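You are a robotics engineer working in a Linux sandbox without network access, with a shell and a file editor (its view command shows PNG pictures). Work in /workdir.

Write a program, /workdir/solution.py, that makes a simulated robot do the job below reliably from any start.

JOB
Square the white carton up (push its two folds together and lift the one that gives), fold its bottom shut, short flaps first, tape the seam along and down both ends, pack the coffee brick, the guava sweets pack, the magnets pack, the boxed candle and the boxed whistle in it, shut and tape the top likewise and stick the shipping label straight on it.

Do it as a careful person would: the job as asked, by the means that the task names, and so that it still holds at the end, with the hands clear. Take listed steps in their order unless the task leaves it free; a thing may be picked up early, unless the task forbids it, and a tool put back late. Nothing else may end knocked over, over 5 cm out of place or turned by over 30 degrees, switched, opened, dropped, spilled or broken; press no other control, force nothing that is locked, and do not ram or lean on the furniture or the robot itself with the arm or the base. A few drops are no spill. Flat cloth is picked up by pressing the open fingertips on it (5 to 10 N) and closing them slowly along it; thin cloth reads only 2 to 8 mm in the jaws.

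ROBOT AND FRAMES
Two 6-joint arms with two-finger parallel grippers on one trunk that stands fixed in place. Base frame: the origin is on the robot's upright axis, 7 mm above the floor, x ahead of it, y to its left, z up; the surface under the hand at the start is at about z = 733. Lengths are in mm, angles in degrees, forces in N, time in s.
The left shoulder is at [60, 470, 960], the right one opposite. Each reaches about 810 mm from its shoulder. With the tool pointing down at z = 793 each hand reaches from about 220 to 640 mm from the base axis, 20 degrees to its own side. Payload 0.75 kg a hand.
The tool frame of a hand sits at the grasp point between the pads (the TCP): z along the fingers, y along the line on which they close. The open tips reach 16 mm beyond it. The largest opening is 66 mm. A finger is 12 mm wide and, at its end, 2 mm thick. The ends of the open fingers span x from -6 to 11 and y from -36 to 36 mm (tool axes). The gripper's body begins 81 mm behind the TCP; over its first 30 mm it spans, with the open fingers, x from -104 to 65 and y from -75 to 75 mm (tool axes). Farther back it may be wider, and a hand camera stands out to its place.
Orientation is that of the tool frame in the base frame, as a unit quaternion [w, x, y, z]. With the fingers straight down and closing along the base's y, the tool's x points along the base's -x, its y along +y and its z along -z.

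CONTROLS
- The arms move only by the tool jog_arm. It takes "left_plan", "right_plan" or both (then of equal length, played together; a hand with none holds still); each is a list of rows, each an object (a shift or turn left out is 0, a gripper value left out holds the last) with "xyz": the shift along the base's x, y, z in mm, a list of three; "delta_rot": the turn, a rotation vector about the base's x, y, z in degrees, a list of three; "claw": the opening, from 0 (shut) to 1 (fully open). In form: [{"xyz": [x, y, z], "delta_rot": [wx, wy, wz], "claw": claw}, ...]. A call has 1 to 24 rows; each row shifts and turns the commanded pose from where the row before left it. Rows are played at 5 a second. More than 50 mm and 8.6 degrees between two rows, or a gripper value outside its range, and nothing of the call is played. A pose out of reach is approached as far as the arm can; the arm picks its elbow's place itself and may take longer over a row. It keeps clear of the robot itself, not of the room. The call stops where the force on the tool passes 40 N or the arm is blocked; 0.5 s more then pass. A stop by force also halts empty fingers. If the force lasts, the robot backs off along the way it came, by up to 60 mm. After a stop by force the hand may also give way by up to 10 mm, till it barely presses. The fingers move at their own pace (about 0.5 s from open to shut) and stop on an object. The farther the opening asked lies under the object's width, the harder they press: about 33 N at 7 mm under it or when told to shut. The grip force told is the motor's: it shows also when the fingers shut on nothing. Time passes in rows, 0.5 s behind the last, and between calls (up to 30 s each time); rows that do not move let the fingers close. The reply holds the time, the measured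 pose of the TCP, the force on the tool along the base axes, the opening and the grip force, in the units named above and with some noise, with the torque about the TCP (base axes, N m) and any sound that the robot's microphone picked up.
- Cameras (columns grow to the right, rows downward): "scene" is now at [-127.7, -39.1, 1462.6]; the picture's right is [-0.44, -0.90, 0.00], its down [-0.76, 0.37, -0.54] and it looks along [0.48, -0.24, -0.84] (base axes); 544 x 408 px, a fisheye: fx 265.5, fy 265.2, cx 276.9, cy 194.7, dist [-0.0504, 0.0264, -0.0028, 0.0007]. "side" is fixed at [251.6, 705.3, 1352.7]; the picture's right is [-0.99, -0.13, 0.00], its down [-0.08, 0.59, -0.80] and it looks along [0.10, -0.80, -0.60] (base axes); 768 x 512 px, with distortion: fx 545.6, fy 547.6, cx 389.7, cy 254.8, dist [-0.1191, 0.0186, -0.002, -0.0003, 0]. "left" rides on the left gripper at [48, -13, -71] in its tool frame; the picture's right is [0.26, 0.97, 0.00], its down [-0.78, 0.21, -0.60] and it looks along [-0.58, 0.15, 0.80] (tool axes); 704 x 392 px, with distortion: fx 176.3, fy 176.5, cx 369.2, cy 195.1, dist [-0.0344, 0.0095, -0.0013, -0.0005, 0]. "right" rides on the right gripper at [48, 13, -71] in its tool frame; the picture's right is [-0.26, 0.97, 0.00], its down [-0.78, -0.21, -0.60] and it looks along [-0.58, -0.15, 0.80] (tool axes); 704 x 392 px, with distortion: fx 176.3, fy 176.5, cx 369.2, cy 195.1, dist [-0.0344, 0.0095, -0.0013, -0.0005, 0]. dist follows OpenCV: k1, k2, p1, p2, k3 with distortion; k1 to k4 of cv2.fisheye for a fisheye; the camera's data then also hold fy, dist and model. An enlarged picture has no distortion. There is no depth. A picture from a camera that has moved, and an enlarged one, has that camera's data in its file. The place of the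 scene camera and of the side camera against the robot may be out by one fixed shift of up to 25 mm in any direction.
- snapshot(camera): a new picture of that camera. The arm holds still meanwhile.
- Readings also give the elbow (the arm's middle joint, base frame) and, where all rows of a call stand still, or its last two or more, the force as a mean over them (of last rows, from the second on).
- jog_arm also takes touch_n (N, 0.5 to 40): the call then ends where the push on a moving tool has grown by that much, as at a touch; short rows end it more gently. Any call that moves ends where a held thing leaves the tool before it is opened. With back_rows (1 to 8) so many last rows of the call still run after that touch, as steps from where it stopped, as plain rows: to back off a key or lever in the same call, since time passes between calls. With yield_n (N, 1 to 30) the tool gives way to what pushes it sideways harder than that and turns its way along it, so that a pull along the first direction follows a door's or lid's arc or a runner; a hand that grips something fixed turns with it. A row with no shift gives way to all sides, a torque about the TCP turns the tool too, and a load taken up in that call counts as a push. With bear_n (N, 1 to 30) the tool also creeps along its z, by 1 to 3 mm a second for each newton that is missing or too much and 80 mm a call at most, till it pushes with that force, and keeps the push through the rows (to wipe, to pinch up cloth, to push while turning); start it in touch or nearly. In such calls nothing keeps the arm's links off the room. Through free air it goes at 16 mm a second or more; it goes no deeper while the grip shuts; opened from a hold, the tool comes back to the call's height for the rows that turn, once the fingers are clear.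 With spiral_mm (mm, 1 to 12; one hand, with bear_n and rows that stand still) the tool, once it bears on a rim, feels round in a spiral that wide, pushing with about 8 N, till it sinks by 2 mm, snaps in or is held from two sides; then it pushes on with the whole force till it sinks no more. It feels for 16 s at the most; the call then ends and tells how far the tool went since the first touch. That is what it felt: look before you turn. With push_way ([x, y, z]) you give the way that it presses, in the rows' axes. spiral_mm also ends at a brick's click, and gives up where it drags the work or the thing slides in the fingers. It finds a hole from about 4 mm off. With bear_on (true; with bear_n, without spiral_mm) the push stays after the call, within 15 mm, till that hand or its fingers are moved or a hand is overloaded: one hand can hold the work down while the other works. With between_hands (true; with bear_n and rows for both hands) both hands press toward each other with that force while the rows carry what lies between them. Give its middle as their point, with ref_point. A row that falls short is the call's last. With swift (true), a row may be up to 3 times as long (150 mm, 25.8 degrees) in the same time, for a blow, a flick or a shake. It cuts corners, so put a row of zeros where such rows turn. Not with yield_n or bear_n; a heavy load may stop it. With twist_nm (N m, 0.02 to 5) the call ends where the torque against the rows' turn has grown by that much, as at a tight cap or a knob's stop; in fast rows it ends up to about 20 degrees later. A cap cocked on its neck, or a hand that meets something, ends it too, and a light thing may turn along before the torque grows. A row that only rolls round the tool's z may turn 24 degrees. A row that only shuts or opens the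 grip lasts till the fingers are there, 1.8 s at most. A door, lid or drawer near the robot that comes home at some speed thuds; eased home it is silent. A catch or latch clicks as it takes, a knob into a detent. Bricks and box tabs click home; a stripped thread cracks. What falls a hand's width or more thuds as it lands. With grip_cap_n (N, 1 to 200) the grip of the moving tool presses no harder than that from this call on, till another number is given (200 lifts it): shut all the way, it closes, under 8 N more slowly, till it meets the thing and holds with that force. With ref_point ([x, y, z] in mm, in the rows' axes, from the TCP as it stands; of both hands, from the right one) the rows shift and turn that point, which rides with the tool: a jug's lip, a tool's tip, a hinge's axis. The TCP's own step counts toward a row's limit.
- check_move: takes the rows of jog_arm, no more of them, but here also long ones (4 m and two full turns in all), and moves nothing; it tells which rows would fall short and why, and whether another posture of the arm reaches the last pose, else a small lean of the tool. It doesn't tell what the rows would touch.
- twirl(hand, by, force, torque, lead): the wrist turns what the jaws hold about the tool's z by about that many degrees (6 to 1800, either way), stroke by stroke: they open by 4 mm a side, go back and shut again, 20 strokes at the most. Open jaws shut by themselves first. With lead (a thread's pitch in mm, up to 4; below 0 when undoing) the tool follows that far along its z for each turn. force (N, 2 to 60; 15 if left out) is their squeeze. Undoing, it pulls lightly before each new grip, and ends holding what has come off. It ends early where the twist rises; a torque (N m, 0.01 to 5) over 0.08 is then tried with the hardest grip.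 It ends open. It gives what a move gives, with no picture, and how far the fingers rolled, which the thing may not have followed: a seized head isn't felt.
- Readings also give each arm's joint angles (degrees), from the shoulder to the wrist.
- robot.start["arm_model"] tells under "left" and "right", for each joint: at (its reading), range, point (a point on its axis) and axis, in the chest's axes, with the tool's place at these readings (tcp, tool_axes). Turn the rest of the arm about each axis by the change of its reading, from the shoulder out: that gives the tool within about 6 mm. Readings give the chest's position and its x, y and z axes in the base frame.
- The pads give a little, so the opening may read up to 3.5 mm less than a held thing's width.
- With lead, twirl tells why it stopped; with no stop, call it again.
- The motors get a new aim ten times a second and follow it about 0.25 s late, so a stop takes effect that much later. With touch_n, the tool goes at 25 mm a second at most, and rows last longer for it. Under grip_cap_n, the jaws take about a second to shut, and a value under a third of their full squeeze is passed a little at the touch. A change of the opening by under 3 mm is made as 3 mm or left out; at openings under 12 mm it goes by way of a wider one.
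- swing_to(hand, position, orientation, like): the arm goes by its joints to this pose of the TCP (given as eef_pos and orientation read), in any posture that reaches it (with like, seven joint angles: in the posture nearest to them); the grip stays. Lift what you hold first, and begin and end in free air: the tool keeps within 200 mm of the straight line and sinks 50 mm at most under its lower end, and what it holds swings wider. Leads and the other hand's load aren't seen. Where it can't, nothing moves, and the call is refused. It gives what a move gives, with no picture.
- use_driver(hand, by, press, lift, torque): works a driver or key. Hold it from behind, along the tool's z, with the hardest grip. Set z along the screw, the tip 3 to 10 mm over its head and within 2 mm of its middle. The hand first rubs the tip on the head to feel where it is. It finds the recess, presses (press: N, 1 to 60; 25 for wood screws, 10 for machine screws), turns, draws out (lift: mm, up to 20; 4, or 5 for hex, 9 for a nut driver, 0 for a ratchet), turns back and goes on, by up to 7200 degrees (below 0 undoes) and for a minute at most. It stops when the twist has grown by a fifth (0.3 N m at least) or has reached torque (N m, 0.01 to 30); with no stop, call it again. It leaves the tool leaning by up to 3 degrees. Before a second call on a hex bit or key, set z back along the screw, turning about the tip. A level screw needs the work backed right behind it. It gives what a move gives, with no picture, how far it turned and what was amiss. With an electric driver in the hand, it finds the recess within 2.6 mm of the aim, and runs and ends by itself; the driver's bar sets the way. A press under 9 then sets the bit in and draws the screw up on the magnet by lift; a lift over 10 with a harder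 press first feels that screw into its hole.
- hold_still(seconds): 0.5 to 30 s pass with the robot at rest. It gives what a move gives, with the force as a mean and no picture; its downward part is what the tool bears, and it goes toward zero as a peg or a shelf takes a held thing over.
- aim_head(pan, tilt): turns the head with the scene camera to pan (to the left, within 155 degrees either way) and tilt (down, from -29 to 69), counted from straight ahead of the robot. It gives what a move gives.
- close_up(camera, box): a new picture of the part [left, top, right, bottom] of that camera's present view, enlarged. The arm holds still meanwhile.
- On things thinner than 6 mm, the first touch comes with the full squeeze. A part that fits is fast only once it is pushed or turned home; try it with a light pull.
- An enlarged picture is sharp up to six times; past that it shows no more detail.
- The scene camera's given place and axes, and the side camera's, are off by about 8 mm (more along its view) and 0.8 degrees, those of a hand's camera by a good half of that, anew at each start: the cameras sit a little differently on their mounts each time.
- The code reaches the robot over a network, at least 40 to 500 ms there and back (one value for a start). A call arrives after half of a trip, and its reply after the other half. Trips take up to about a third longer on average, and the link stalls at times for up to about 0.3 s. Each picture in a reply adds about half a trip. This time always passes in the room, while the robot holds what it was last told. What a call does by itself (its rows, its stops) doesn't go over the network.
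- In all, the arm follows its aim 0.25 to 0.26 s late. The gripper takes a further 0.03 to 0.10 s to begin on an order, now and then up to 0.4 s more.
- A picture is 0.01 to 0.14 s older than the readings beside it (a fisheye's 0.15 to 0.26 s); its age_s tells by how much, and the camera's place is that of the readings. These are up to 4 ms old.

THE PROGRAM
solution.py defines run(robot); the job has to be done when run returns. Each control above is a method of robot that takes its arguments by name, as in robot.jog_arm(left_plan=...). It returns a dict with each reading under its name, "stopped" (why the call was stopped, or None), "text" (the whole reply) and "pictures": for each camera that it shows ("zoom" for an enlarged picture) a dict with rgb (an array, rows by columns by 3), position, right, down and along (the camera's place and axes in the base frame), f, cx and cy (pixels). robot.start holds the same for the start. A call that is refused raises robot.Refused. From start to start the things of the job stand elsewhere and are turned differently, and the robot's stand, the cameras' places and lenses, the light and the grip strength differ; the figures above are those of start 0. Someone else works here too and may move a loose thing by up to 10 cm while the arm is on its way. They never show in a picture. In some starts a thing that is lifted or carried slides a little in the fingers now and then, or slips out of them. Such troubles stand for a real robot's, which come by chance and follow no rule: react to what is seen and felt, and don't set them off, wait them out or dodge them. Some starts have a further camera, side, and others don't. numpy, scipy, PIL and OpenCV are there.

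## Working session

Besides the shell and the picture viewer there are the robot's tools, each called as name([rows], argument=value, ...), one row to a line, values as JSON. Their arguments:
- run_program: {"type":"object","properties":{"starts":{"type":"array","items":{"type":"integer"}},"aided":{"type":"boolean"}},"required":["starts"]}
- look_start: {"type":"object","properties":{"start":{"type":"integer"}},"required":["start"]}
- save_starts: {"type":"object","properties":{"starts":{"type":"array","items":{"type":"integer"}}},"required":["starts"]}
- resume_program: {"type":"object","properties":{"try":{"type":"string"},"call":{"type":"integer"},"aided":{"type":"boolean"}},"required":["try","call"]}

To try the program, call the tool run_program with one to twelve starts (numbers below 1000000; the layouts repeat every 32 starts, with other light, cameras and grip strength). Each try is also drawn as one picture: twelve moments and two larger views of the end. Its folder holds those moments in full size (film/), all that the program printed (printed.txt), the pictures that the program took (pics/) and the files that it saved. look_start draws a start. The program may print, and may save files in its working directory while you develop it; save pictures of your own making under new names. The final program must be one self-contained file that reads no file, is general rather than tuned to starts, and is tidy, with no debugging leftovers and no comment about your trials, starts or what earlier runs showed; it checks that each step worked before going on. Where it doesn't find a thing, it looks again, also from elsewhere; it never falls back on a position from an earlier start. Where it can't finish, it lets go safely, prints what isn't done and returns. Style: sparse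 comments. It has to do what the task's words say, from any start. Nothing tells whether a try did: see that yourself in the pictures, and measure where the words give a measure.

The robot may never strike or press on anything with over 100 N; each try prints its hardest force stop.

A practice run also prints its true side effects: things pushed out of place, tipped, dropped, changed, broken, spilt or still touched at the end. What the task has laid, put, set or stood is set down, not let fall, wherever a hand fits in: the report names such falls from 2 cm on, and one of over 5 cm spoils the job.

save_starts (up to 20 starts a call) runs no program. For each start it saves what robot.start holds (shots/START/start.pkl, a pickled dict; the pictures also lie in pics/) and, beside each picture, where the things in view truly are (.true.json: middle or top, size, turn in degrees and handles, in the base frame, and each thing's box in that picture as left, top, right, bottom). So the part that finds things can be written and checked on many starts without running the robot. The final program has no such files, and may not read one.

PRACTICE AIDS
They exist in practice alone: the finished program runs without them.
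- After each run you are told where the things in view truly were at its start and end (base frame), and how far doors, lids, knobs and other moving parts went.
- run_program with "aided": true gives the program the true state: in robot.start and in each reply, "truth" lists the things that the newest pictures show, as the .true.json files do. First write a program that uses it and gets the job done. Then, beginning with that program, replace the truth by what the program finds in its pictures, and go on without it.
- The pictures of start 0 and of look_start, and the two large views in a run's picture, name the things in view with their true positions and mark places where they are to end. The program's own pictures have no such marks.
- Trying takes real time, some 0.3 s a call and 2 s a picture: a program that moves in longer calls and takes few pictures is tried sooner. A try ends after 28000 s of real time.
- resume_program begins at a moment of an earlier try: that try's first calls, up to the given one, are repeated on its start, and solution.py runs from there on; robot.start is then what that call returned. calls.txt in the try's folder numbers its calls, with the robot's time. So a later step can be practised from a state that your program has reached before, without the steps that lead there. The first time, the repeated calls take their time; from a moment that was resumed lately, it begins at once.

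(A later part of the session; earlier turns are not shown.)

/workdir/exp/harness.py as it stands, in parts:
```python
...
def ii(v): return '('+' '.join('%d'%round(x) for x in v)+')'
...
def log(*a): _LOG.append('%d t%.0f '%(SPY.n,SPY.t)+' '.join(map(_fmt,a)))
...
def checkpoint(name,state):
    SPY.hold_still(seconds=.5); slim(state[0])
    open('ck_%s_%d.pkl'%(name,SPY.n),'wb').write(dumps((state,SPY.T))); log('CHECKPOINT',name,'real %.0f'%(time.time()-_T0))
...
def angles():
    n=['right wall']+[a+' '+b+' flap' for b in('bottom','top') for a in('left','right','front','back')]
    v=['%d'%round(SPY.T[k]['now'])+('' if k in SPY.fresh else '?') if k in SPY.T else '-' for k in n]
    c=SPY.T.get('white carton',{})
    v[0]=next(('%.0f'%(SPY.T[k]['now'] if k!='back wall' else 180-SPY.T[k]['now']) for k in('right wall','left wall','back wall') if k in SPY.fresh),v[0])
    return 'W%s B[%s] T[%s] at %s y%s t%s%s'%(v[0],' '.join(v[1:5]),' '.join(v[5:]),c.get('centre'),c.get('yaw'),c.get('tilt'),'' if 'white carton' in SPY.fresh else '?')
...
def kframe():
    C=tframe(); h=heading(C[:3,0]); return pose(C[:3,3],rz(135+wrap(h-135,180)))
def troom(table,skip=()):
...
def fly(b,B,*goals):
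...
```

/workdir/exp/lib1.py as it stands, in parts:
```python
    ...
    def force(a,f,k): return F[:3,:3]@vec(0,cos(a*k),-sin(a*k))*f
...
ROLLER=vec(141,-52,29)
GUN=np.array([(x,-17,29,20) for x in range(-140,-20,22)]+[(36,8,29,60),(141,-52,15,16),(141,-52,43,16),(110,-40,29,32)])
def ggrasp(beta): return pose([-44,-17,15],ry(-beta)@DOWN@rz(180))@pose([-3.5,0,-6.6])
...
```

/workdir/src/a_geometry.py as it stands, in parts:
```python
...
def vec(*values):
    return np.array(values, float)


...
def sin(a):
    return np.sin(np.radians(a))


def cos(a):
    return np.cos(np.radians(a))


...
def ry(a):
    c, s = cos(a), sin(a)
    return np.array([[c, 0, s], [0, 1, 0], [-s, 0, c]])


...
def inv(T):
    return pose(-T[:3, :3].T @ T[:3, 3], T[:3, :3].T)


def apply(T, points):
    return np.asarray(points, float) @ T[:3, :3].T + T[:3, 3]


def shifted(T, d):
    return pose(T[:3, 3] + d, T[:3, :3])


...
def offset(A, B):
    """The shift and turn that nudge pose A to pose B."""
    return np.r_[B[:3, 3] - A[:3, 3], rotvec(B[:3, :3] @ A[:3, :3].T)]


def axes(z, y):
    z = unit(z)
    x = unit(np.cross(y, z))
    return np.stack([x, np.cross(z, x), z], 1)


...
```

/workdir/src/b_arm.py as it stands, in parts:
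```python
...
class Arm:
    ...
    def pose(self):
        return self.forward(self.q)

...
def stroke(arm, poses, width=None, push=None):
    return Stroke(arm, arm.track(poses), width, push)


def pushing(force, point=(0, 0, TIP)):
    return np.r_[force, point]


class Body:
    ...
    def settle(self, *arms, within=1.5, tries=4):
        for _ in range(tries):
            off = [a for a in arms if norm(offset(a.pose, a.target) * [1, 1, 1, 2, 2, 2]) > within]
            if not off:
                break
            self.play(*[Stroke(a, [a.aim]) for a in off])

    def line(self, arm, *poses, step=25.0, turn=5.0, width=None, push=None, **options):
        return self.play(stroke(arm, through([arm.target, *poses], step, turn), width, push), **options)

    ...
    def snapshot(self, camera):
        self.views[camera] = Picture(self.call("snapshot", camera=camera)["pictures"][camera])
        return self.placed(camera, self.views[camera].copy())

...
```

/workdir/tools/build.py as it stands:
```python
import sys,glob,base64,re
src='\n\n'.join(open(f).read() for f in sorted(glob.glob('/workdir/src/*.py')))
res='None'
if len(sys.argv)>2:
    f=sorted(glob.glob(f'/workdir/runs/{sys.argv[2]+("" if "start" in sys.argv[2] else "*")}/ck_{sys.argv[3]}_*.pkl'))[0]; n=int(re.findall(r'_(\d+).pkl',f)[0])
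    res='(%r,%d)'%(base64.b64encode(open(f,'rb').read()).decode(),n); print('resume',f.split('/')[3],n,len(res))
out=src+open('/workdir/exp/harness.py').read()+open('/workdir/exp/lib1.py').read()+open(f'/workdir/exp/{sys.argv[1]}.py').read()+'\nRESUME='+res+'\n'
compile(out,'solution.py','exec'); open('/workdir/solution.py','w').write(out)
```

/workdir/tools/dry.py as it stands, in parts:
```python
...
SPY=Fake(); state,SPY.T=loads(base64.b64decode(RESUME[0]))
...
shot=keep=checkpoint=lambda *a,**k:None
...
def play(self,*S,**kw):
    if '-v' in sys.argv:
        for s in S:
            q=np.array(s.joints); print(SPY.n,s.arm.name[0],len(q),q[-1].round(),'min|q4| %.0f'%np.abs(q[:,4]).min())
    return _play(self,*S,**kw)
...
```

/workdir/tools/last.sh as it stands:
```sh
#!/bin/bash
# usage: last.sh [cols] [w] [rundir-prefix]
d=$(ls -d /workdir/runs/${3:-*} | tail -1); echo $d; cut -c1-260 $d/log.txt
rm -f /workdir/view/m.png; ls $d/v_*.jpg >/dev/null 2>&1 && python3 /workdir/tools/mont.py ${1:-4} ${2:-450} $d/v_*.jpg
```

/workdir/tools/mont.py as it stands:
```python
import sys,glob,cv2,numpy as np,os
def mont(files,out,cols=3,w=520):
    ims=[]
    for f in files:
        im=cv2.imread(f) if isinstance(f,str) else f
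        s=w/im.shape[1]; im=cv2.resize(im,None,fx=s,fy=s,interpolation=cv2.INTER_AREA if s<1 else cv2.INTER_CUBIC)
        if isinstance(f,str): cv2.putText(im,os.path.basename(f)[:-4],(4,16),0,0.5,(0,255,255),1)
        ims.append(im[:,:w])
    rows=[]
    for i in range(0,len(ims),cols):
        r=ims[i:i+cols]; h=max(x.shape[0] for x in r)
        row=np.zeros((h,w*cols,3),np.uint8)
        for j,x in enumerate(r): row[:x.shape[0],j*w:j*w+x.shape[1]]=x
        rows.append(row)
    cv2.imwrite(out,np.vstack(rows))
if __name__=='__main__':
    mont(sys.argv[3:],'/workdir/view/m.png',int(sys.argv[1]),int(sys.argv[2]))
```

View /workdir/view/m.png

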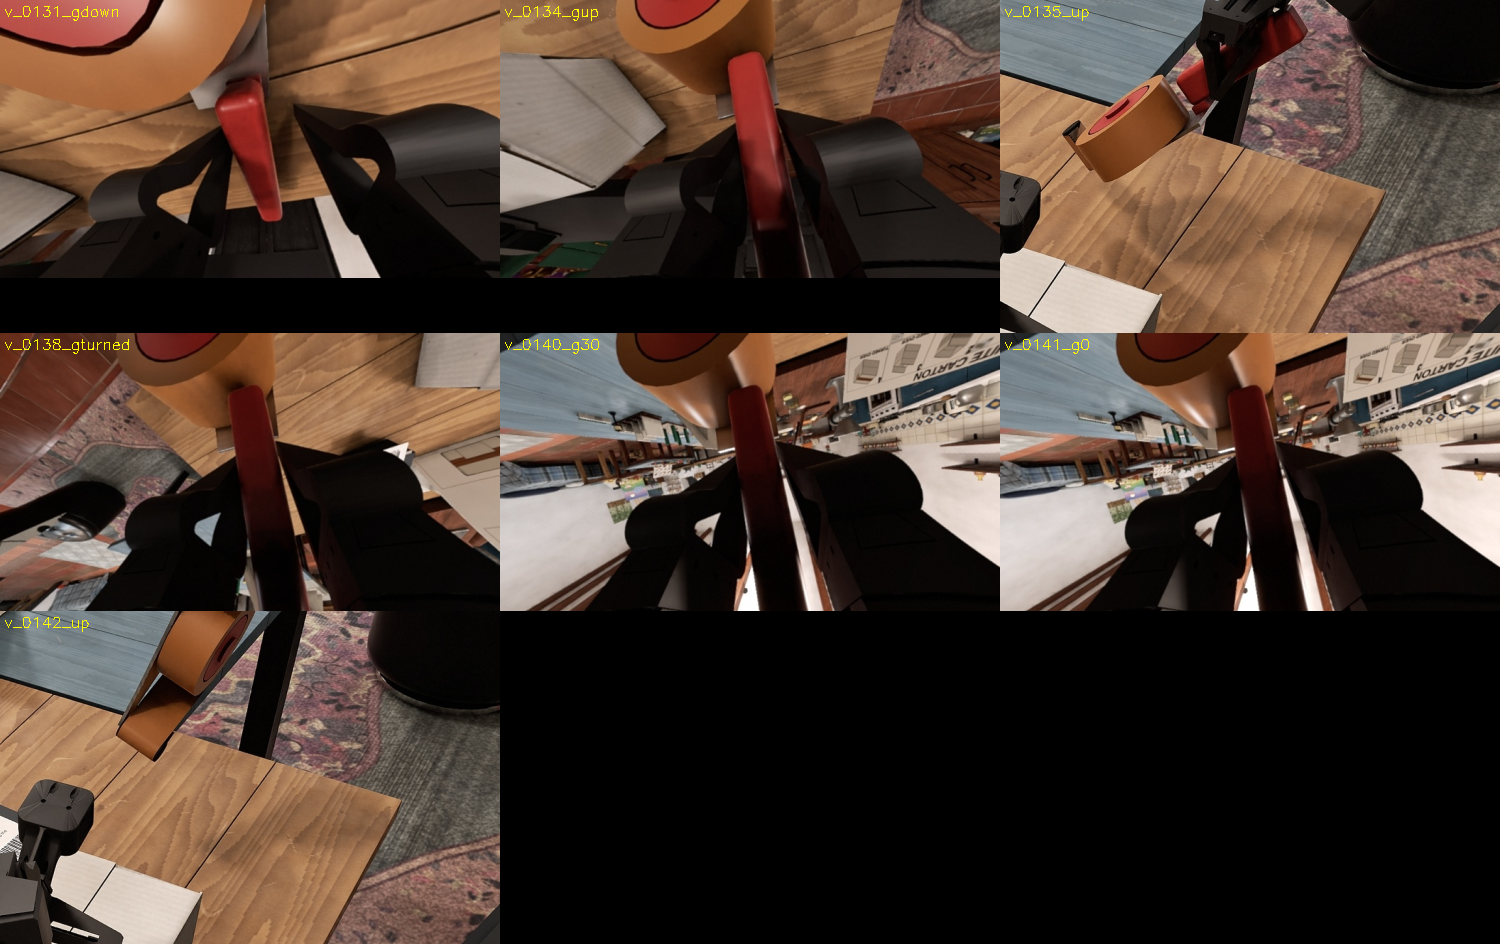

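```bash
cd /workdir; cat > exp/e27.py <<'E'
def main(robot,st):
    b,table,K=st; L,R=b.arms
    b.snapshot('scene'); K=kframe()@pose([0,0,52.5]); mid=K[:3,3]
    grasp=ggrasp(47); R.held=np.c_[apply(inv(grasp),GUN[:,:3]),GUN[:,3]]; R.load=(4,apply(inv(grasp),[20,-5,25])); tip=apply(inv(grasp),ROLLER)
    d=np.zeros(3)
    def at(x,z,t=0): return shifted(K@pose([x,0,z],ry(t)@axes(Y,-X))@pose(-ROLLER)@grasp,-d)
    def where(tag):
        b.snapshot('scene'); g=SPY.T['red tape gun']; e=np.array(g['centre'])-apply(R.pose@inv(grasp),[0,0,29]); h=np.array(g.get('handles',[g['centre']])[0])-apply(R.pose@inv(grasp),[-93,-17,29])
        log(tag,'' if 'red tape gun' in SPY.fresh else '?',ii(e),ii(h),'roller',ii(apply(inv(K),apply(R.pose,tip)+e)),'F',ii(R.force@K[:3,:3]),angles().split(' T')[0],ii(offset(K,kframe()@pose([0,0,52.5]))[[0,1,2,5]]),[SPY.T[k] for k in SPY.fresh if 'tape' in k and 'gun' not in k]); return e
    push=lambda x,z: pushing(K[:3,:3]@vec(x,0,z),tip)
    fly(b,troom(table,['red tape gun']),(R,[at(-175,-40),at(-136,-40),at(-136,12),at(0,12)],None))
    d=where('near'); b.line(R,at(-150,-40)); b.settle(R); d=where('near'); end=apply(K,[-124,0,0])
    b.line(R,at(-136,-40),step=4,learn=False); b.play(stroke(R,[at(-136,-40)]*3,push=push(6,0))); where('pressed'); shot(b,'p','scene',end,300)
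    b.line(R,at(-136,0),step=5,push=push(6,0)); where('edge')
    A=np.linspace(0,90,7); b.play(stroke(R,[at(-124-12*cos(a),12*sin(a)) for a in A],push=[push(6*cos(a),-8*sin(a)) for a in A])); where('round'); shot(b,'p','scene',end,300)
    b.line(R,at(-50,12),step=6,push=push(0,-8)); where('top'); shot(b,'p','scene',end,300); shot(b,'p','left'); shot(b,'p','right'); shot(b,'p','side',end,400)
    checkpoint('half',(b,table,K,d))
E
python3 tools/build.py e27 061_start22 gun && python3 tools/dry.py -v | tail -16
```

```text
resume 061_start22 143 27852
1 r 7 [ 54.   9.  94. -34.  46.  54.] min|q4| 41
2 r 47 [ 71.  35.  60. -38.  62.  65.] min|q4| 47
4 r 3 [ 71.  35.  60. -38.  62.  65.] min|q4| 62
5 r 9 [ 71.  35.  52. -36.  68.  60.] min|q4| 63
6 r 7 [ 71.  38.  44. -36.  72.  58.] min|q4| 68
  File "solution.py", line 1044, in main
    b.line(R,at(-50,12),step=6,push=push(0,-8)); where('top'); shot(b,'p','scene',end,300); shot(b,'p','left'); shot(b,'p','right'); shot(b,'p','side',end,400)
  File "solution.py", line 350, in line
    return self.play(stroke(arm, through([arm.target, *poses], step, turn), width, push), **options)
  File "solution.py", line 273, in stroke
    return Stroke(arm, arm.track(poses), width, push)
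  File "solution.py", line 261, in __init__
    raise Failed(f"the {arm.name} arm does not reach")
Failed: the right arm does not reach

['6 t0 edge ? (172 -465 78) (147 -468 75) roller (-319 -9 -1) F (-1 -7 -2) W88? B[90? 90? 90? 90?] (0 0 0 0) []', '7 t0 round ? (175 -476 66) (150 -480 63) roller (-319 -9 -1) F (-1 -7 -2) W88? B[90? 90? 90? 90?] (0 0 0 0) []']
```

```bash
cd /workdir && sed -i "s/'gun' not in k\]); return e/'gun' not in k]); return e if 'red tape gun' in SPY.fresh else d/" exp/e27.py && sed -i "s/b.snapshot('scene'); g=SPY.T\['red tape gun'\]; e=/g=SPY.T['red tape gun']; e=/" exp/e27.py; python3 tools/build.py e27 061_start22 gun && python3 tools/dry.py -v | tail -16
```

```text
resume 061_start22 143 27852
0 r 8 [ 29.  -4. 102. -12.  40.  18.] min|q4| 26
1 r 1 [ 33.  -3. 101. -16.  42.  24.] min|q4| 42
2 r 4 [ 35.  -2. 100. -18.  42.  27.] min|q4| 42
3 r 3 [ 35.  -2. 100. -18.  42.  27.] min|q4| 42
4 r 9 [ 35.  -3.  93. -16.  50.  24.] min|q4| 43
5 r 7 [ 37.  -2.  90. -17.  52.  25.] min|q4| 50
6 r 13 [ 48.   4.  82. -24.  57.  37.] min|q4| 53
dry ok
 7
 calls
```

resume_program(try="061_start22", call=143, aided=true)

```text
start 22: the program ran to its end; ended at 349 s after 15 calls; force stops 0; side effects: order carton back bottom is still touched; order carton front bottom is still touched; order gun is still touched; picture: runs/062_start22/film.png
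truly, at the start (base frame, mm): white carton middle [428.0, -30.0, 738.0], turned -93.0 degrees; coffee brick middle [273.0, 204.0, 754.0], turned -102.0 degrees; white carton inside top [383.0, -27.0, 824.0], turned -93.0 degrees; guava sweets pack middle [392.0, 288.0, 751.0], turned 140.0 degrees; magnets pack middle [436.0, 171.0, 748.0], turned 114.0 degrees; boxed candle middle [539.0, 291.0, 755.0], turned -97.0 degrees; boxed whistle middle [613.0, 75.0, 753.0], turned -148.0 degrees; shipping label middle [666.0, -241.0, 811.0], turned -82.0 degrees; white carton back wall middle [420.0, -199.0, 747.0], turned to 178.0 degrees (shut 90.0, open 0.0); white carton back bottom flap middle [326.0, -195.0, 747.0], turned to 0.0 degrees (shut 90.0, open 0.0); white carton back top flap middle [514.0, -204.0, 747.0], turned to 0.0 degrees (shut 90.0, open 0.0); white carton front bottom flap middle [334.0, -25.0, 738.0], turned to 0.0 degrees (shut 90.0, open 0.0); white carton left wall middle [430.0, 6.0, 744.0], turned to 2.0 degrees (shut 90.0, open 0.0); white carton left bottom flap middle [340.0, 10.0, 744.0], turned to 0.0 degrees (shut 90.0, open 0.0); white carton front top flap middle [522.0, -34.0, 738.0], turned to 0.0 degrees (shut 90.0, open 0.0); white carton left top flap middle [519.0, 1.0, 744.0], turned to 0.0 degrees (shut 90.0, open 0.0)
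truly, at the end (base frame, mm): white carton middle [327.0, -94.0, 872.0], turned -73.0 degrees; coffee brick middle [273.0, 204.0, 754.0], turned -102.0 degrees; white carton inside top [410.0, -68.0, 917.0], turned -73.0 degrees; guava sweets pack middle [392.0, 288.0, 751.0], turned 140.0 degrees; magnets pack middle [436.0, 171.0, 748.0], turned 114.0 degrees; boxed candle middle [539.0, 291.0, 755.0], turned -97.0 degrees; boxed whistle middle [623.0, 80.0, 753.0], turned -139.0 degrees; shipping label middle [666.0, -241.0, 811.0], turned -82.0 degrees; white carton left bottom flap middle [387.0, 3.0, 919.0], turned to 90.0 degrees (shut 90.0, open 0.0); white carton front bottom flap middle [368.0, -81.0, 923.0], turned to 90.3 degrees (shut 90.0, open 0.0); white carton back bottom flap middle [454.0, -62.0, 923.0], turned to 90.3 degrees (shut 90.0, open 0.0); red tape gun middle [456.0, -205.0, 1071.0], turned -90.0 degrees; white carton left wall middle [376.0, 45.0, 872.0], turned to 87.7 degrees (shut 90.0, open 0.0); white carton back wall middle [495.0, -49.0, 872.0], turned to 92.3 degrees (shut 90.0, open 0.0); white carton right bottom flap middle [436.0, -146.0, 919.0], turned to 90.0 degrees (shut 90.0, open 0.0); white carton left top flap middle [376.0, 45.0, 782.0], turned to 0.1 degrees (shut 90.0, open 0.0)
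truly, parts that move: white carton back wall turns from 90 (shut) to 0 (open) degrees: 178 at the start, 92.3 to 178 on the way, 92.3 at the end; white carton back bottom flap turns from 90 (shut) to 0 (open) degrees: 0 at the start, 0 to 90.3 on the way, 90.3 at the end; white carton back top flap turns from 90 (shut) to 0 (open) degrees: 0 at the start, 0 to 0 on the way, 0 at the end; white carton front bottom flap turns from 90 (shut) to 0 (open) degrees: 0 at the start, 0 to 90.3 on the way, 90.3 at the end; white carton left wall turns from 90 (shut) to 0 (open) degrees: 2 at the start, 2 to 87.7 on the way, 87.7 at the end; white carton left bottom flap turns from 90 (shut) to 0 (open) degrees: 0 at the start, 0 to 90 on the way, 90 at the end; white carton front top flap turns from 90 (shut) to 0 (open) degrees: 0 at the start, -2.7 to 0 on the way, -2.7 at the end; white carton left top flap turns from 90 (shut) to 0 (open) degrees: 0 at the start, 0 to 0.1 on the way, 0.1 at the end
```

```bash
cd /workdir && tools/last.sh 3 500
```

```text
/workdir/runs/062_start22
145 t330 near  (-4 -9 -14) (-4 -9 -13) roller (-182 6 -54) F (-2 6 -7) W88 B[90 90 90 90] (0 0 0 0) []
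146 t332 near  (-3 -8 -13) (-3 -9 -13) roller (-148 -1 -39) F (-3 7 -7) W88 B[90 90 90 90] (0 0 0 0) []
148 t336 pressed  (-2 -11 -12) (-3 -7 -13) roller (-130 -1 -37) F (-6 6 -6) W88 B[90 90 90 90] (0 0 0 0) []
150 t339 edge  (-2 -11 -13) (-3 -7 -14) roller (-129 0 -3) F (-5 4 -8) W88 B[90 90 90 90] (0 0 0 0) []
151 t341 round  (-2 -10 -13) (-2 -9 -14) roller (-132 9 -4) F (-4 6 -9) W88 B[90 90 90 90] (0 0 0 0) []
153 t345 TEXT ['heard: rip']
153 t345 top  (2 -23 -8) (-1 -6 -15) roller (-106 2 -1) F (-13 6 -8) W88 B[90 90 90 90] (0 0 0 0) []
158 t348 CHECKPOINT half real 33
158 t348 END real 33
```

View /workdir/view/m.png

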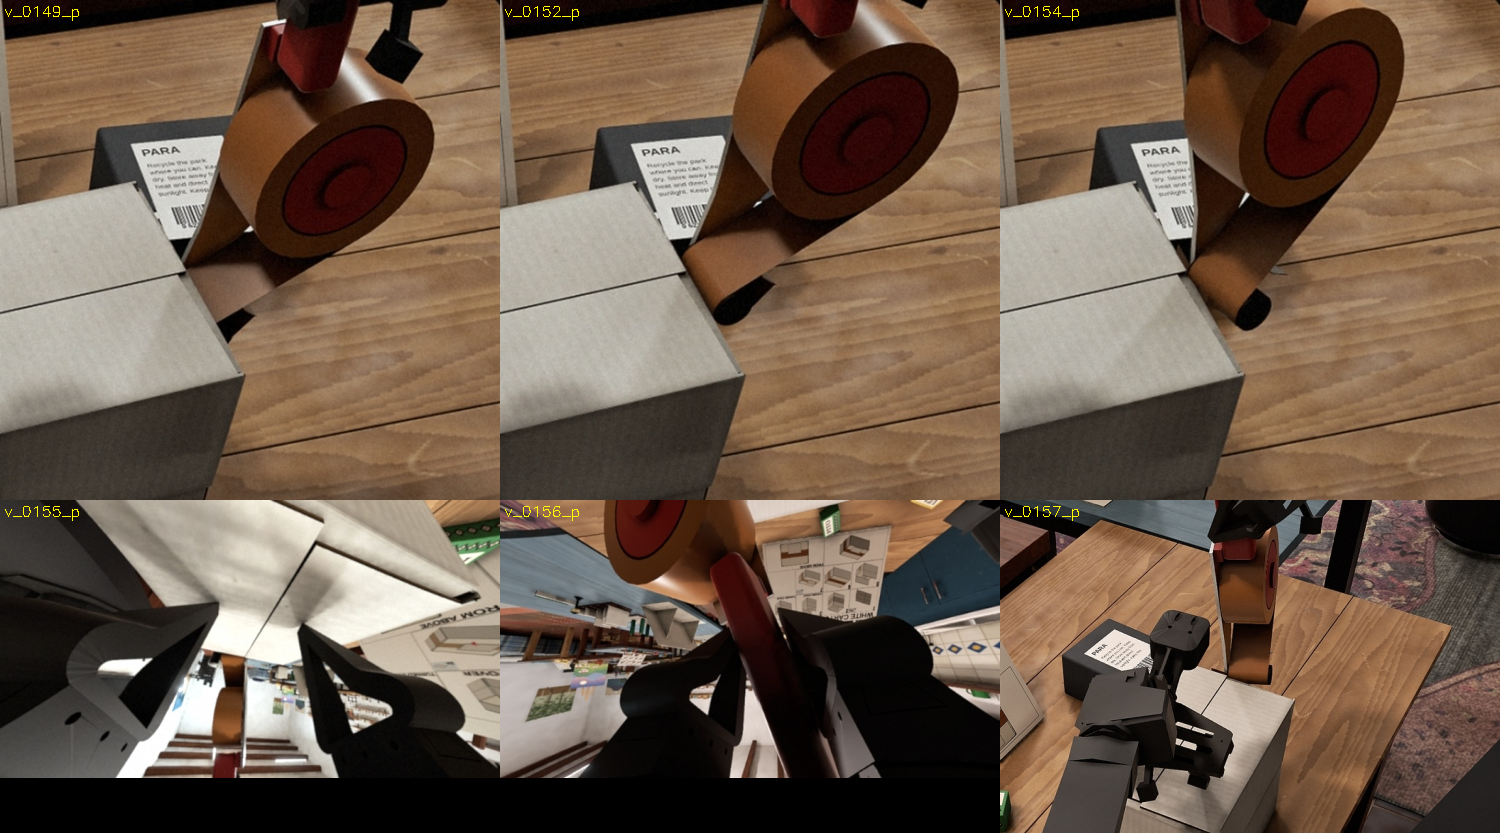

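```bash
cd /workdir && cat >> exp/lib1.py <<'E'
class Taper:
    def __init__(s,b,beta=47,d=(-3,-8,-13)):
        s.b=b; R=s.R=b.right; s.K=kframe()@pose([0,0,52.5]); s.d=vec(*d); s.set(beta)
    def set(s,beta):
        R=s.R; g=s.grasp=ggrasp(beta); R.held=np.c_[apply(inv(g),GUN[:,:3]),GUN[:,3]]; R.load=(4,apply(inv(g),[20,-5,25])); s.tip=apply(inv(g),ROLLER)
    def at(s,x,z,t=0,y=0): return shifted(s.K@pose([x,y,z],ry(t)@axes(Y,-X))@pose(-ROLLER)@s.grasp,-s.d)
    def push(s,x,z): return pushing(s.K[:3,:3]@vec(x,0,z),s.tip)
    def where(s,tag,fix=False):
        R,K=s.R,s.K; g=SPY.T['red tape gun']; e=np.array(g['centre'])-apply(R.pose@inv(s.grasp),[0,0,29]); h=np.array(g.get('handles',[g['centre']])[0])-apply(R.pose@inv(s.grasp),[-93,-17,29]); ok='red tape gun' in SPY.fresh
        log(tag,'' if ok else '?',ii(e),ii(h-e),'aim',ii(apply(inv(K),apply(R.target,s.tip)+s.d)),'roller',ii(apply(inv(K),apply(R.pose,s.tip)+e+1.5*(e-h))),'F',ii(R.force@K[:3,:3]),R.width,angles().split(' T')[0],ii(offset(K,kframe()@pose([0,0,52.5]))[[0,1,2,5]]),*[SPY.T[k] for k in SPY.fresh if 'tape' in k and 'gun' not in k])
        if fix and ok: s.d=e
E
cat > exp/e28.py <<'E'
def main(robot,st):
    b,table,K=st[:3]; L,R=b.arms
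    b.snapshot('scene'); T=Taper(b); at=T.at; end=apply(T.K,[-124,0,20])
    fly(b,troom(table,['red tape gun']),(R,[at(-175,-40),at(-136,-40),at(-136,12),at(0,12)],None))
    b.line(R,at(-150,-45)); b.settle(R); T.where('near',1)
    b.line(R,at(-136,-45),step=4,learn=False); T.where('touch'); b.play(stroke(R,[at(-136,-45)]*3,push=T.push(5,0))); T.where('pressed')
    b.line(R,at(-142,-45),step=4,learn=False); T.where('off')
    for z in (-20,10,40): b.line(R,at(-146,z),step=5,learn=False); T.where('up')
    shot(b,'p','scene',end,300)
    for x in (-110,-70): b.line(R,at(x,30),step=5,learn=False); T.where('along'); shot(b,'p','scene',end,300)
    checkpoint('half',(b,table,K))
E
python3 tools/build.py e28 061_start22 gun && python3 tools/dry.py
```

```text
resume 061_start22 143 27852
dry ok
 10
 calls
```

resume_program(try="061_start22", call=143, aided=true)

```text
start 22: the program ran to its end; ended at 352 s after 15 calls; force stops 0; side effects: order carton back bottom is still touched; order carton front bottom is still touched; order gun is still touched; picture: runs/063_start22/film.png
truly, at the start (base frame, mm): white carton middle [428.0, -30.0, 738.0], turned -93.0 degrees; coffee brick middle [273.0, 204.0, 754.0], turned -102.0 degrees; white carton inside top [383.0, -27.0, 824.0], turned -93.0 degrees; guava sweets pack middle [392.0, 288.0, 751.0], turned 140.0 degrees; magnets pack middle [436.0, 171.0, 748.0], turned 114.0 degrees; boxed candle middle [539.0, 291.0, 755.0], turned -97.0 degrees; boxed whistle middle [613.0, 75.0, 753.0], turned -148.0 degrees; shipping label middle [666.0, -241.0, 811.0], turned -82.0 degrees; white carton back wall middle [420.0, -199.0, 747.0], turned to 178.0 degrees (shut 90.0, open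 0.0); white carton back bottom flap middle [326.0, -195.0, 747.0], turned to 0.0 degrees (shut 90.0, open 0.0); white carton back top flap middle [514.0, -204.0, 747.0], turned to 0.0 degrees (shut 90.0, open 0.0); white carton front bottom flap middle [334.0, -25.0, 738.0], turned to 0.0 degrees (shut 90.0, open 0.0); white carton left wall middle [430.0, 6.0, 744.0], turned to 2.0 degrees (shut 90.0, open 0.0); white carton left bottom flap middle [340.0, 10.0, 744.0], turned to 0.0 degrees (shut 90.0, open 0.0); white carton front top flap middle [522.0, -34.0, 738.0], turned to 0.0 degrees (shut 90.0, open 0.0); white carton left top flap middle [519.0, 1.0, 744.0], turned to 0.0 degrees (shut 90.0, open 0.0)
truly, at the end (base frame, mm): white carton middle [327.0, -94.0, 872.0], turned -73.0 degrees; coffee brick middle [273.0, 204.0, 754.0], turned -102.0 degrees; white carton inside top [410.0, -69.0, 917.0], turned -73.0 degrees; guava sweets pack middle [392.0, 288.0, 751.0], turned 140.0 degrees; magnets pack middle [436.0, 171.0, 748.0], turned 114.0 degrees; boxed candle middle [539.0, 291.0, 755.0], turned -97.0 degrees; boxed whistle middle [623.0, 80.0, 753.0], turned -139.0 degrees; shipping label middle [666.0, -241.0, 811.0], turned -82.0 degrees; white carton left bottom flap middle [387.0, 3.0, 919.0], turned to 90.0 degrees (shut 90.0, open 0.0); white carton front bottom flap middle [368.0, -81.0, 923.0], turned to 90.3 degrees (shut 90.0, open 0.0); white carton back bottom flap middle [454.0, -62.0, 923.0], turned to 90.3 degrees (shut 90.0, open 0.0); red tape gun middle [449.0, -189.0, 1096.0], turned -77.0 degrees; white carton left wall middle [376.0, 45.0, 872.0], turned to 87.7 degrees (shut 90.0, open 0.0); white carton back wall middle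 [495.0, -49.0, 872.0], turned to 92.3 degrees (shut 90.0, open 0.0); white carton right bottom flap middle [435.0, -146.0, 919.0], turned to 90.0 degrees (shut 90.0, open 0.0); white carton left top flap middle [376.0, 45.0, 782.0], turned to 0.1 degrees (shut 90.0, open 0.0)
truly, parts that move: white carton back wall turns from 90 (shut) to 0 (open) degrees: 178 at the start, 92.3 to 178 on the way, 92.3 at the end; white carton back bottom flap turns from 90 (shut) to 0 (open) degrees: 0 at the start, 0 to 90.3 on the way, 90.3 at the end; white carton back top flap turns from 90 (shut) to 0 (open) degrees: 0 at the start, 0 to 0 on the way, 0 at the end; white carton front bottom flap turns from 90 (shut) to 0 (open) degrees: 0 at the start, 0 to 90.3 on the way, 90.3 at the end; white carton left wall turns from 90 (shut) to 0 (open) degrees: 2 at the start, 2 to 87.7 on the way, 87.7 at the end; white carton left bottom flap turns from 90 (shut) to 0 (open) degrees: 0 at the start, 0 to 90 on the way, 90 at the end; white carton front top flap turns from 90 (shut) to 0 (open) degrees: 0 at the start, 0 to 0 on the way, 0 at the end; white carton left top flap turns from 90 (shut) to 0 (open) degrees: 0 at the start, 0 to 0.1 on the way, 0.1 at the end
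```

```bash
cd /workdir && tools/last.sh 3 500
```

```text
/workdir/runs/063_start22
146 t332 near  (-3 -9 -14) (0 0 1) aim (-150 0 -45) roller (-150 0 -48) F (-3 7 -7) 21.60 W88 B[90 90 90 90] (0 0 0 0)
147 t334 touch  (-2 -9 -14) (0 0 1) aim (-136 0 -45) roller (-135 0 -46) F (-3 7 -8) 21.60 W88 B[90 90 90 90] (0 0 0 0)
148 t336 pressed  (-2 -10 -13) (-1 3 0) aim (-136 0 -45) roller (-136 -1 -42) F (-6 7 -6) 21.60 W88 B[90 90 90 90] (0 0 0 0)
149 t337 off  (-2 -9 -13) (-1 1 0) aim (-142 0 -45) roller (-144 -2 -45) F (3 -7 -2) 21.60 W88 B[90 90 90 90] (0 0 0 0)
150 t339 up  (-3 -10 -13) (0 1 0) aim (-146 0 -20) roller (-148 1 -21) F (0 -1 -9) 21.60 W88 B[90 90 90 90] (0 0 0 0)
151 t342 up  (-2 -10 -14) (-1 2 1) aim (-146 0 10) roller (-151 -1 9) F (-1 6 -9) 21.60 W88 B[90 90 90 90] (0 0 0 0)
152 t344 up  (-3 -10 -13) (0 2 0) aim (-146 0 40) roller (-151 2 39) F (-1 6 -8) 21.60 W88 B[90 90 90 90] (0 0 0 0)
154 t347 along  (-2 -9 -14) (-1 1 0) aim (-110 0 30) roller (-113 0 29) F (-2 5 -7) 21.60 W88 B[90 90 90 90] (0 0 0 0)
156 t350 along  (-1 -9 -14) (0 2 1) aim (-70 0 30) roller (-74 -1 28) F (-4 6 -9) 21.60 W88 B[90 90 90 90] (0 0 0 0)
158 t352 CHECKPOINT half real 39
158 t352 END real 39
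```

View /workdir/view/m.png

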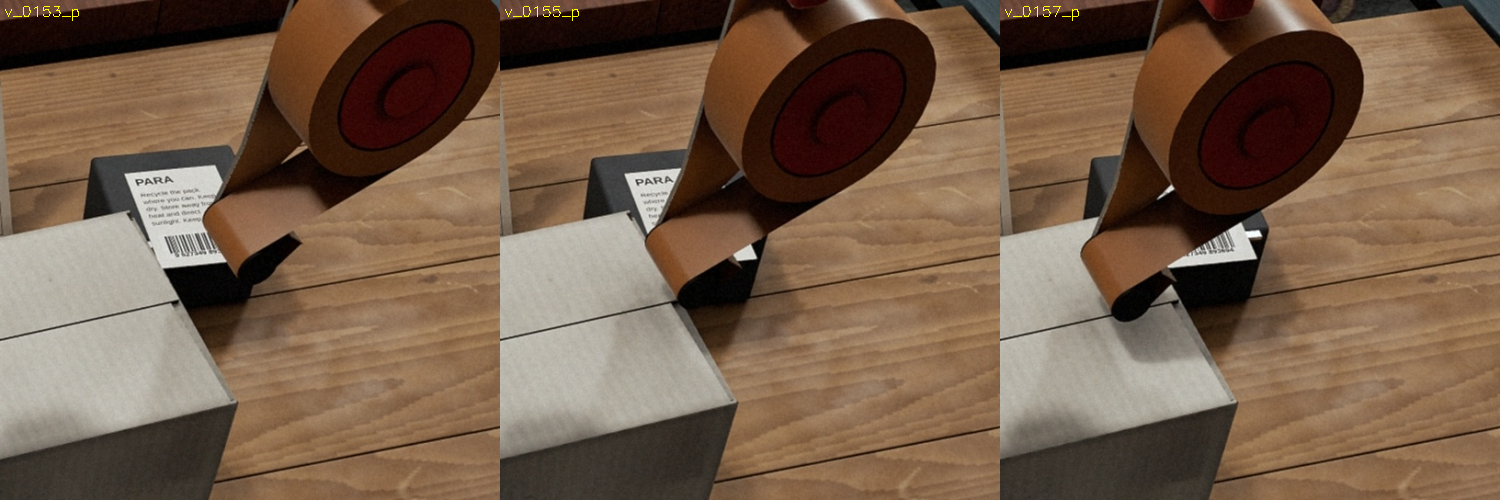

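```bash
cd /workdir && cat > exp/e29.py <<'E'
def main(robot,st):
    b,table,K=st[:3]; L,R=b.arms
    b.snapshot('scene'); T=Taper(b); at=T.at; end=apply(T.K,[-100,0,10])
    b.line(R,at(-135,12),step=8,learn=False); T.where('back'); shot(b,'p','scene',end,250)
    b.line(R,at(-140,45),step=5,learn=False); T.where('up'); shot(b,'p','scene',end,250)
    b.line(R,at(-105,35),step=5); T.where('along',1); 
    b.line(R,at(-105,12),step=4,learn=False); b.play(stroke(R,[at(-105,12)]*5,push=T.push(0,-12))); T.where('pressed'); shot(b,'p','scene',end,250); shot(b,'p','left',end,150)
    for x in (-85,-65,-45): b.line(R,at(x,12),step=4,push=T.push(0,-12)); T.where('drag')
    shot(b,'p','scene',end,250)
    b.line(R,at(-45,40),step=5,learn=False); T.where('up'); shot(b,'p','scene',end,250)
E
python3 tools/build.py e29 062_start22 half && python3 tools/dry.py
```

```text
resume 062_start22 158 28296
dry ok
 9
 calls
```

resume_program(try="062_start22", call=158, aided=true)

```text
start 22: the program ran to its end; ended at 373 s after 16 calls; force stops 0; side effects: order carton back bottom is still touched; order carton front bottom is still touched; order gun is still touched; picture: runs/064_start22/film.png
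truly, at the start (base frame, mm): white carton middle [428.0, -30.0, 738.0], turned -93.0 degrees; coffee brick middle [273.0, 204.0, 754.0], turned -102.0 degrees; white carton inside top [383.0, -27.0, 824.0], turned -93.0 degrees; guava sweets pack middle [392.0, 288.0, 751.0], turned 140.0 degrees; magnets pack middle [436.0, 171.0, 748.0], turned 114.0 degrees; boxed candle middle [539.0, 291.0, 755.0], turned -97.0 degrees; boxed whistle middle [613.0, 75.0, 753.0], turned -148.0 degrees; shipping label middle [666.0, -241.0, 811.0], turned -82.0 degrees; white carton back wall middle [420.0, -199.0, 747.0], turned to 178.0 degrees (shut 90.0, open 0.0); white carton back bottom flap middle [326.0, -195.0, 747.0], turned to 0.0 degrees (shut 90.0, open 0.0); white carton back top flap middle [514.0, -204.0, 747.0], turned to 0.0 degrees (shut 90.0, open 0.0); white carton front bottom flap middle [334.0, -25.0, 738.0], turned to 0.0 degrees (shut 90.0, open 0.0); white carton left wall middle [430.0, 6.0, 744.0], turned to 2.0 degrees (shut 90.0, open 0.0); white carton left bottom flap middle [340.0, 10.0, 744.0], turned to 0.0 degrees (shut 90.0, open 0.0); white carton front top flap middle [522.0, -34.0, 738.0], turned to 0.0 degrees (shut 90.0, open 0.0); white carton left top flap middle [519.0, 1.0, 744.0], turned to 0.0 degrees (shut 90.0, open 0.0)
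truly, at the end (base frame, mm): white carton middle [327.0, -94.0, 872.0], turned -73.0 degrees; coffee brick middle [273.0, 204.0, 754.0], turned -102.0 degrees; white carton inside top [410.0, -68.0, 917.0], turned -73.0 degrees; guava sweets pack middle [392.0, 288.0, 751.0], turned 140.0 degrees; magnets pack middle [436.0, 171.0, 748.0], turned 114.0 degrees; boxed candle middle [539.0, 291.0, 755.0], turned -97.0 degrees; boxed whistle middle [623.0, 80.0, 753.0], turned -139.0 degrees; shipping label middle [666.0, -241.0, 811.0], turned -82.0 degrees; white carton left bottom flap middle [387.0, 3.0, 919.0], turned to 90.0 degrees (shut 90.0, open 0.0); white carton front bottom flap middle [368.0, -81.0, 923.0], turned to 90.3 degrees (shut 90.0, open 0.0); white carton back bottom flap middle [454.0, -62.0, 923.0], turned to 90.3 degrees (shut 90.0, open 0.0); white carton left wall middle [376.0, 45.0, 872.0], turned to 87.7 degrees (shut 90.0, open 0.0); red tape gun middle [442.0, -164.0, 1104.0], turned 112.0 degrees; white carton back wall middle [495.0, -49.0, 872.0], turned to 92.3 degrees (shut 90.0, open 0.0); white carton right bottom flap middle [436.0, -146.0, 919.0], turned to 90.0 degrees (shut 90.0, open 0.0); white carton left top flap middle [376.0, 45.0, 782.0], turned to 0.1 degrees (shut 90.0, open 0.0)
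truly, parts that move: white carton back wall turns from 90 (shut) to 0 (open) degrees: 178 at the start, 92.3 to 178 on the way, 92.3 at the end; white carton back bottom flap turns from 90 (shut) to 0 (open) degrees: 0 at the start, 0 to 90.3 on the way, 90.3 at the end; white carton back top flap turns from 90 (shut) to 0 (open) degrees: 0 at the start, 0 to 0 on the way, 0 at the end; white carton front bottom flap turns from 90 (shut) to 0 (open) degrees: 0 at the start, 0 to 90.3 on the way, 90.3 at the end; white carton left wall turns from 90 (shut) to 0 (open) degrees: 2 at the start, 2 to 87.7 on the way, 87.7 at the end; white carton left bottom flap turns from 90 (shut) to 0 (open) degrees: 0 at the start, 0 to 90 on the way, 90 at the end; white carton front top flap turns from 90 (shut) to 0 (open) degrees: 0 at the start, 0 to 0 on the way, 0 at the end; white carton left top flap turns from 90 (shut) to 0 (open) degrees: 0 at the start, 0 to 0.1 on the way, 0.1 at the end
```

```bash
cd /workdir && tools/last.sh 3 500
```

```text
/workdir/runs/064_start22
160 t352 back  (-7 -8 -18) (4 -4 1) aim (-135 0 12) roller (-128 8 6) F (3 -7 0) 21.60 W88 B[90 90 90 90] (0 0 0 0)
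162 t355 up  (-7 -8 -17) (4 -3 1) aim (-140 0 45) roller (-134 8 39) F (-2 6 -10) 21.60 W88 B[90 90 90 90] (0 0 0 0)
164 t358 along  (-6 -7 -17) (4 -3 1) aim (-105 0 35) roller (-98 8 30) F (-4 6 -9) 21.60 W88 B[90 90 90 90] (0 0 0 0)
166 t362 TEXT ['heard: rip']
166 t362 pressed  (-8 -6 -18) (6 -7 2) aim (-105 0 12) roller (-99 7 4) F (0 -6 16) 21.90 W88 B[90 90 90 90] (0 0 0 0)
169 t365 TEXT ['heard: rip']
169 t365 drag  (-8 -6 -18) (7 -6 2) aim (-85 0 12) roller (-80 10 4) F (-5 5 5) 21.90 W88 B[90 90 90 90] (0 0 0 0)
170 t367 TEXT ['heard: rip']
170 t367 drag  (-8 -5 -18) (6 -6 2) aim (-65 0 12) roller (-60 10 4) F (-5 5 4) 21.90 W88 B[90 90 90 90] (0 0 0 0)
171 t369 TEXT ['heard: rip']
171 t369 drag  (-8 -6 -17) (8 -6 2) aim (-45 0 12) roller (-39 14 4) F (-5 4 5) 21.90 W88 B[90 90 90 90] (0 0 0 0)
173 t372 up  (-5 -6 -18) (2 -6 2) aim (-45 0 40) roller (-37 -2 35) F (-4 7 -10) 21.90 W88 B[90 90 90 90] (0 0 0 0)
174 t372 END real 36
```

View /workdir/view/m.png

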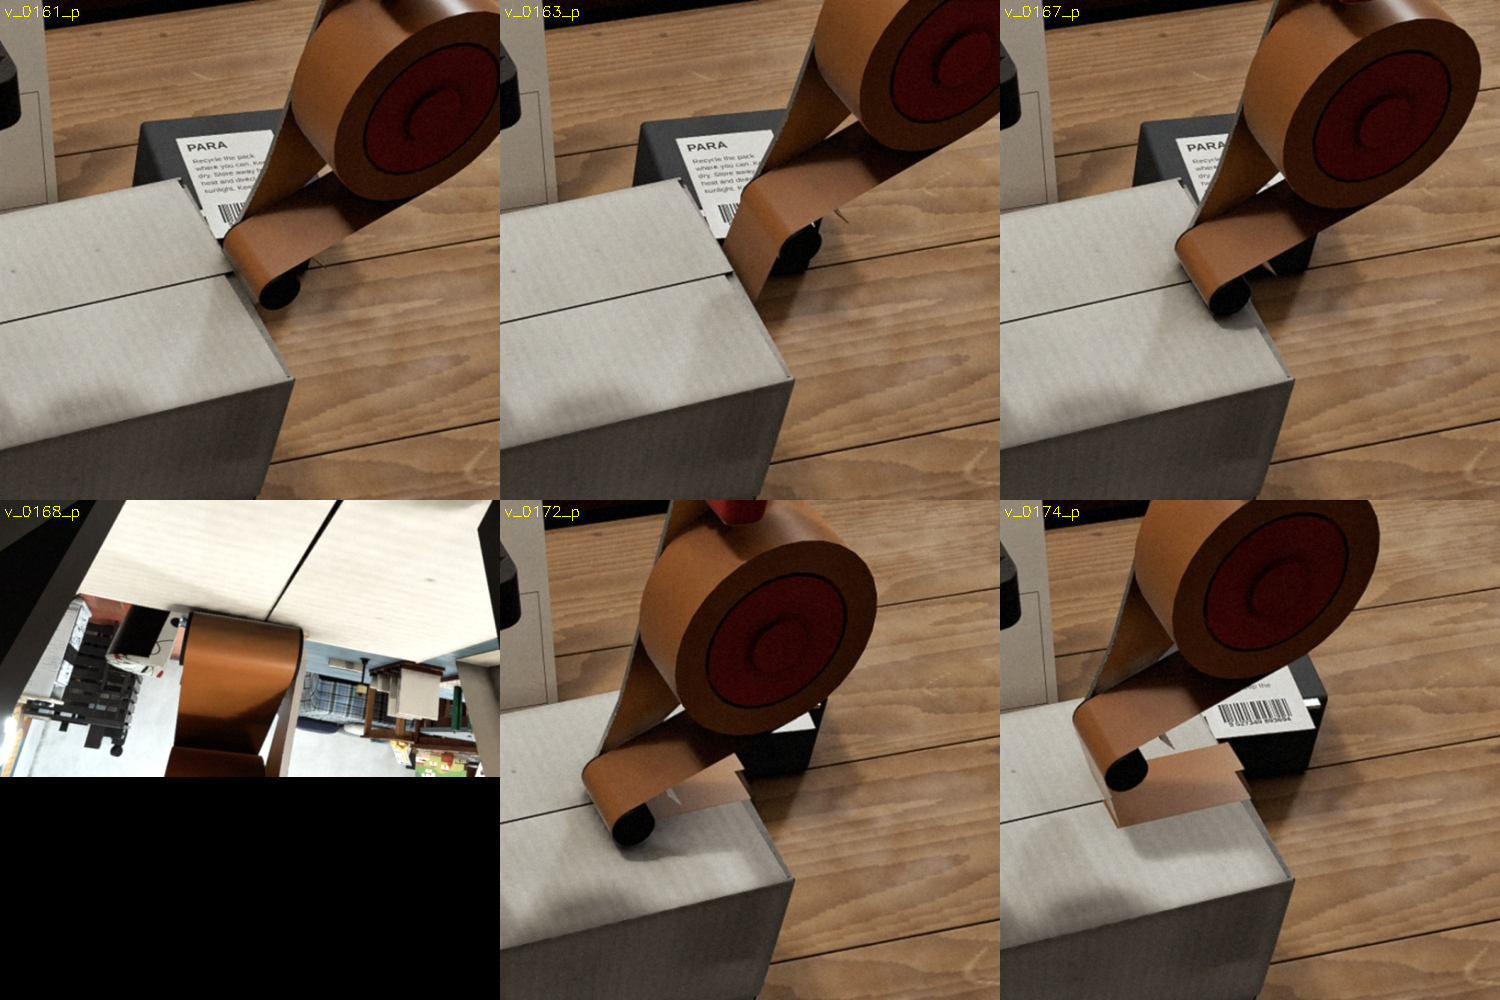

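```bash
cd /workdir; cat > exp/e28.py <<'E'
def main(robot,st):
    b,table,K=st[:3]; L,R=b.arms
    b.snapshot('scene'); T=Taper(b); at=T.at; end=apply(T.K,[-124,0,0]); t=-40
    fly(b,troom(table,['red tape gun']),(R,[at(-165,-70,t),at(-136,-70,t),at(-136,12,t),at(-100,12),at(0,12)],None))
    b.line(R,at(-148,-85,t)); b.settle(R); T.where('near',1)
    b.line(R,at(-136,-80,t),step=4,learn=False); T.where('touch'); z=-80
    for f in (0,2,4,6,8):
        z+=15; b.line(R,at(-136,z,t),step=3,push=T.push(f,0)); T.where('f%d'%f)
    b.line(R,at(-140,16,t),at(-120,16,t),step=5,learn=False); T.where('over'); shot(b,'p','scene',end,250)
    b.line(R,at(-118,12,t),step=3,learn=False); x=-118
    for f in (0,2,4,6):
        x+=15; t+=10; b.line(R,at(x,12,t),step=3,push=T.push(0,-f)); T.where('f%d'%f)
    shot(b,'p','scene',end,250)
    checkpoint('half',(b,table,K))
    b.line(R,at(x,40,t),step=5,learn=False); shot(b,'p','scene',end,250); shot(b,'p','left',end,150)
E
python3 tools/build.py e28 061_start22 gun && python3 tools/dry.py -v
```

```text
resume 061_start22 143 27852
0 r 12 [ -3.   7. 113.  69.  47. -49.] min|q4| 25
1 r 1 [ -1.   7. 115.  73.  43. -52.] min|q4| 43
2 r 4 [  1.   6. 116.  73.  42. -51.] min|q4| 42
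3 r 6 [  1.   5. 114.  70.  43. -47.] min|q4| 42
4 r 6 [  1.   3. 113.  67.  44. -43.] min|q4| 43
5 r 6 [  1.   2. 111.  64.  45. -39.] min|q4| 44
6 r 6 [  1.   1. 109.  62.  47. -36.] min|q4| 45
7 r 6 [  1.   0. 107.  60.  48. -32.] min|q4| 47
8 r 9 [  4.  -2. 105.  56.  48. -26.] min|q4| 48
9 r 2 [  4.  -2. 106.  57.  47. -27.] min|q4| 47
10 r 16 [ 14.  -4. 102.  36.  42.  -9.] min|q4| 42
11 r 16 [25. -4. 96. 13. 43. 10.] min|q4| 42
12 r 17 [37. -1. 88. -8. 50. 26.] min|q4| 43
13 r 17 [ 47.   5.  78. -23.  60.  35.] min|q4| 50
14 r 6 [ 47.   6.  72. -22.  65.  32.] min|q4| 61
dry ok
 15
 calls
```

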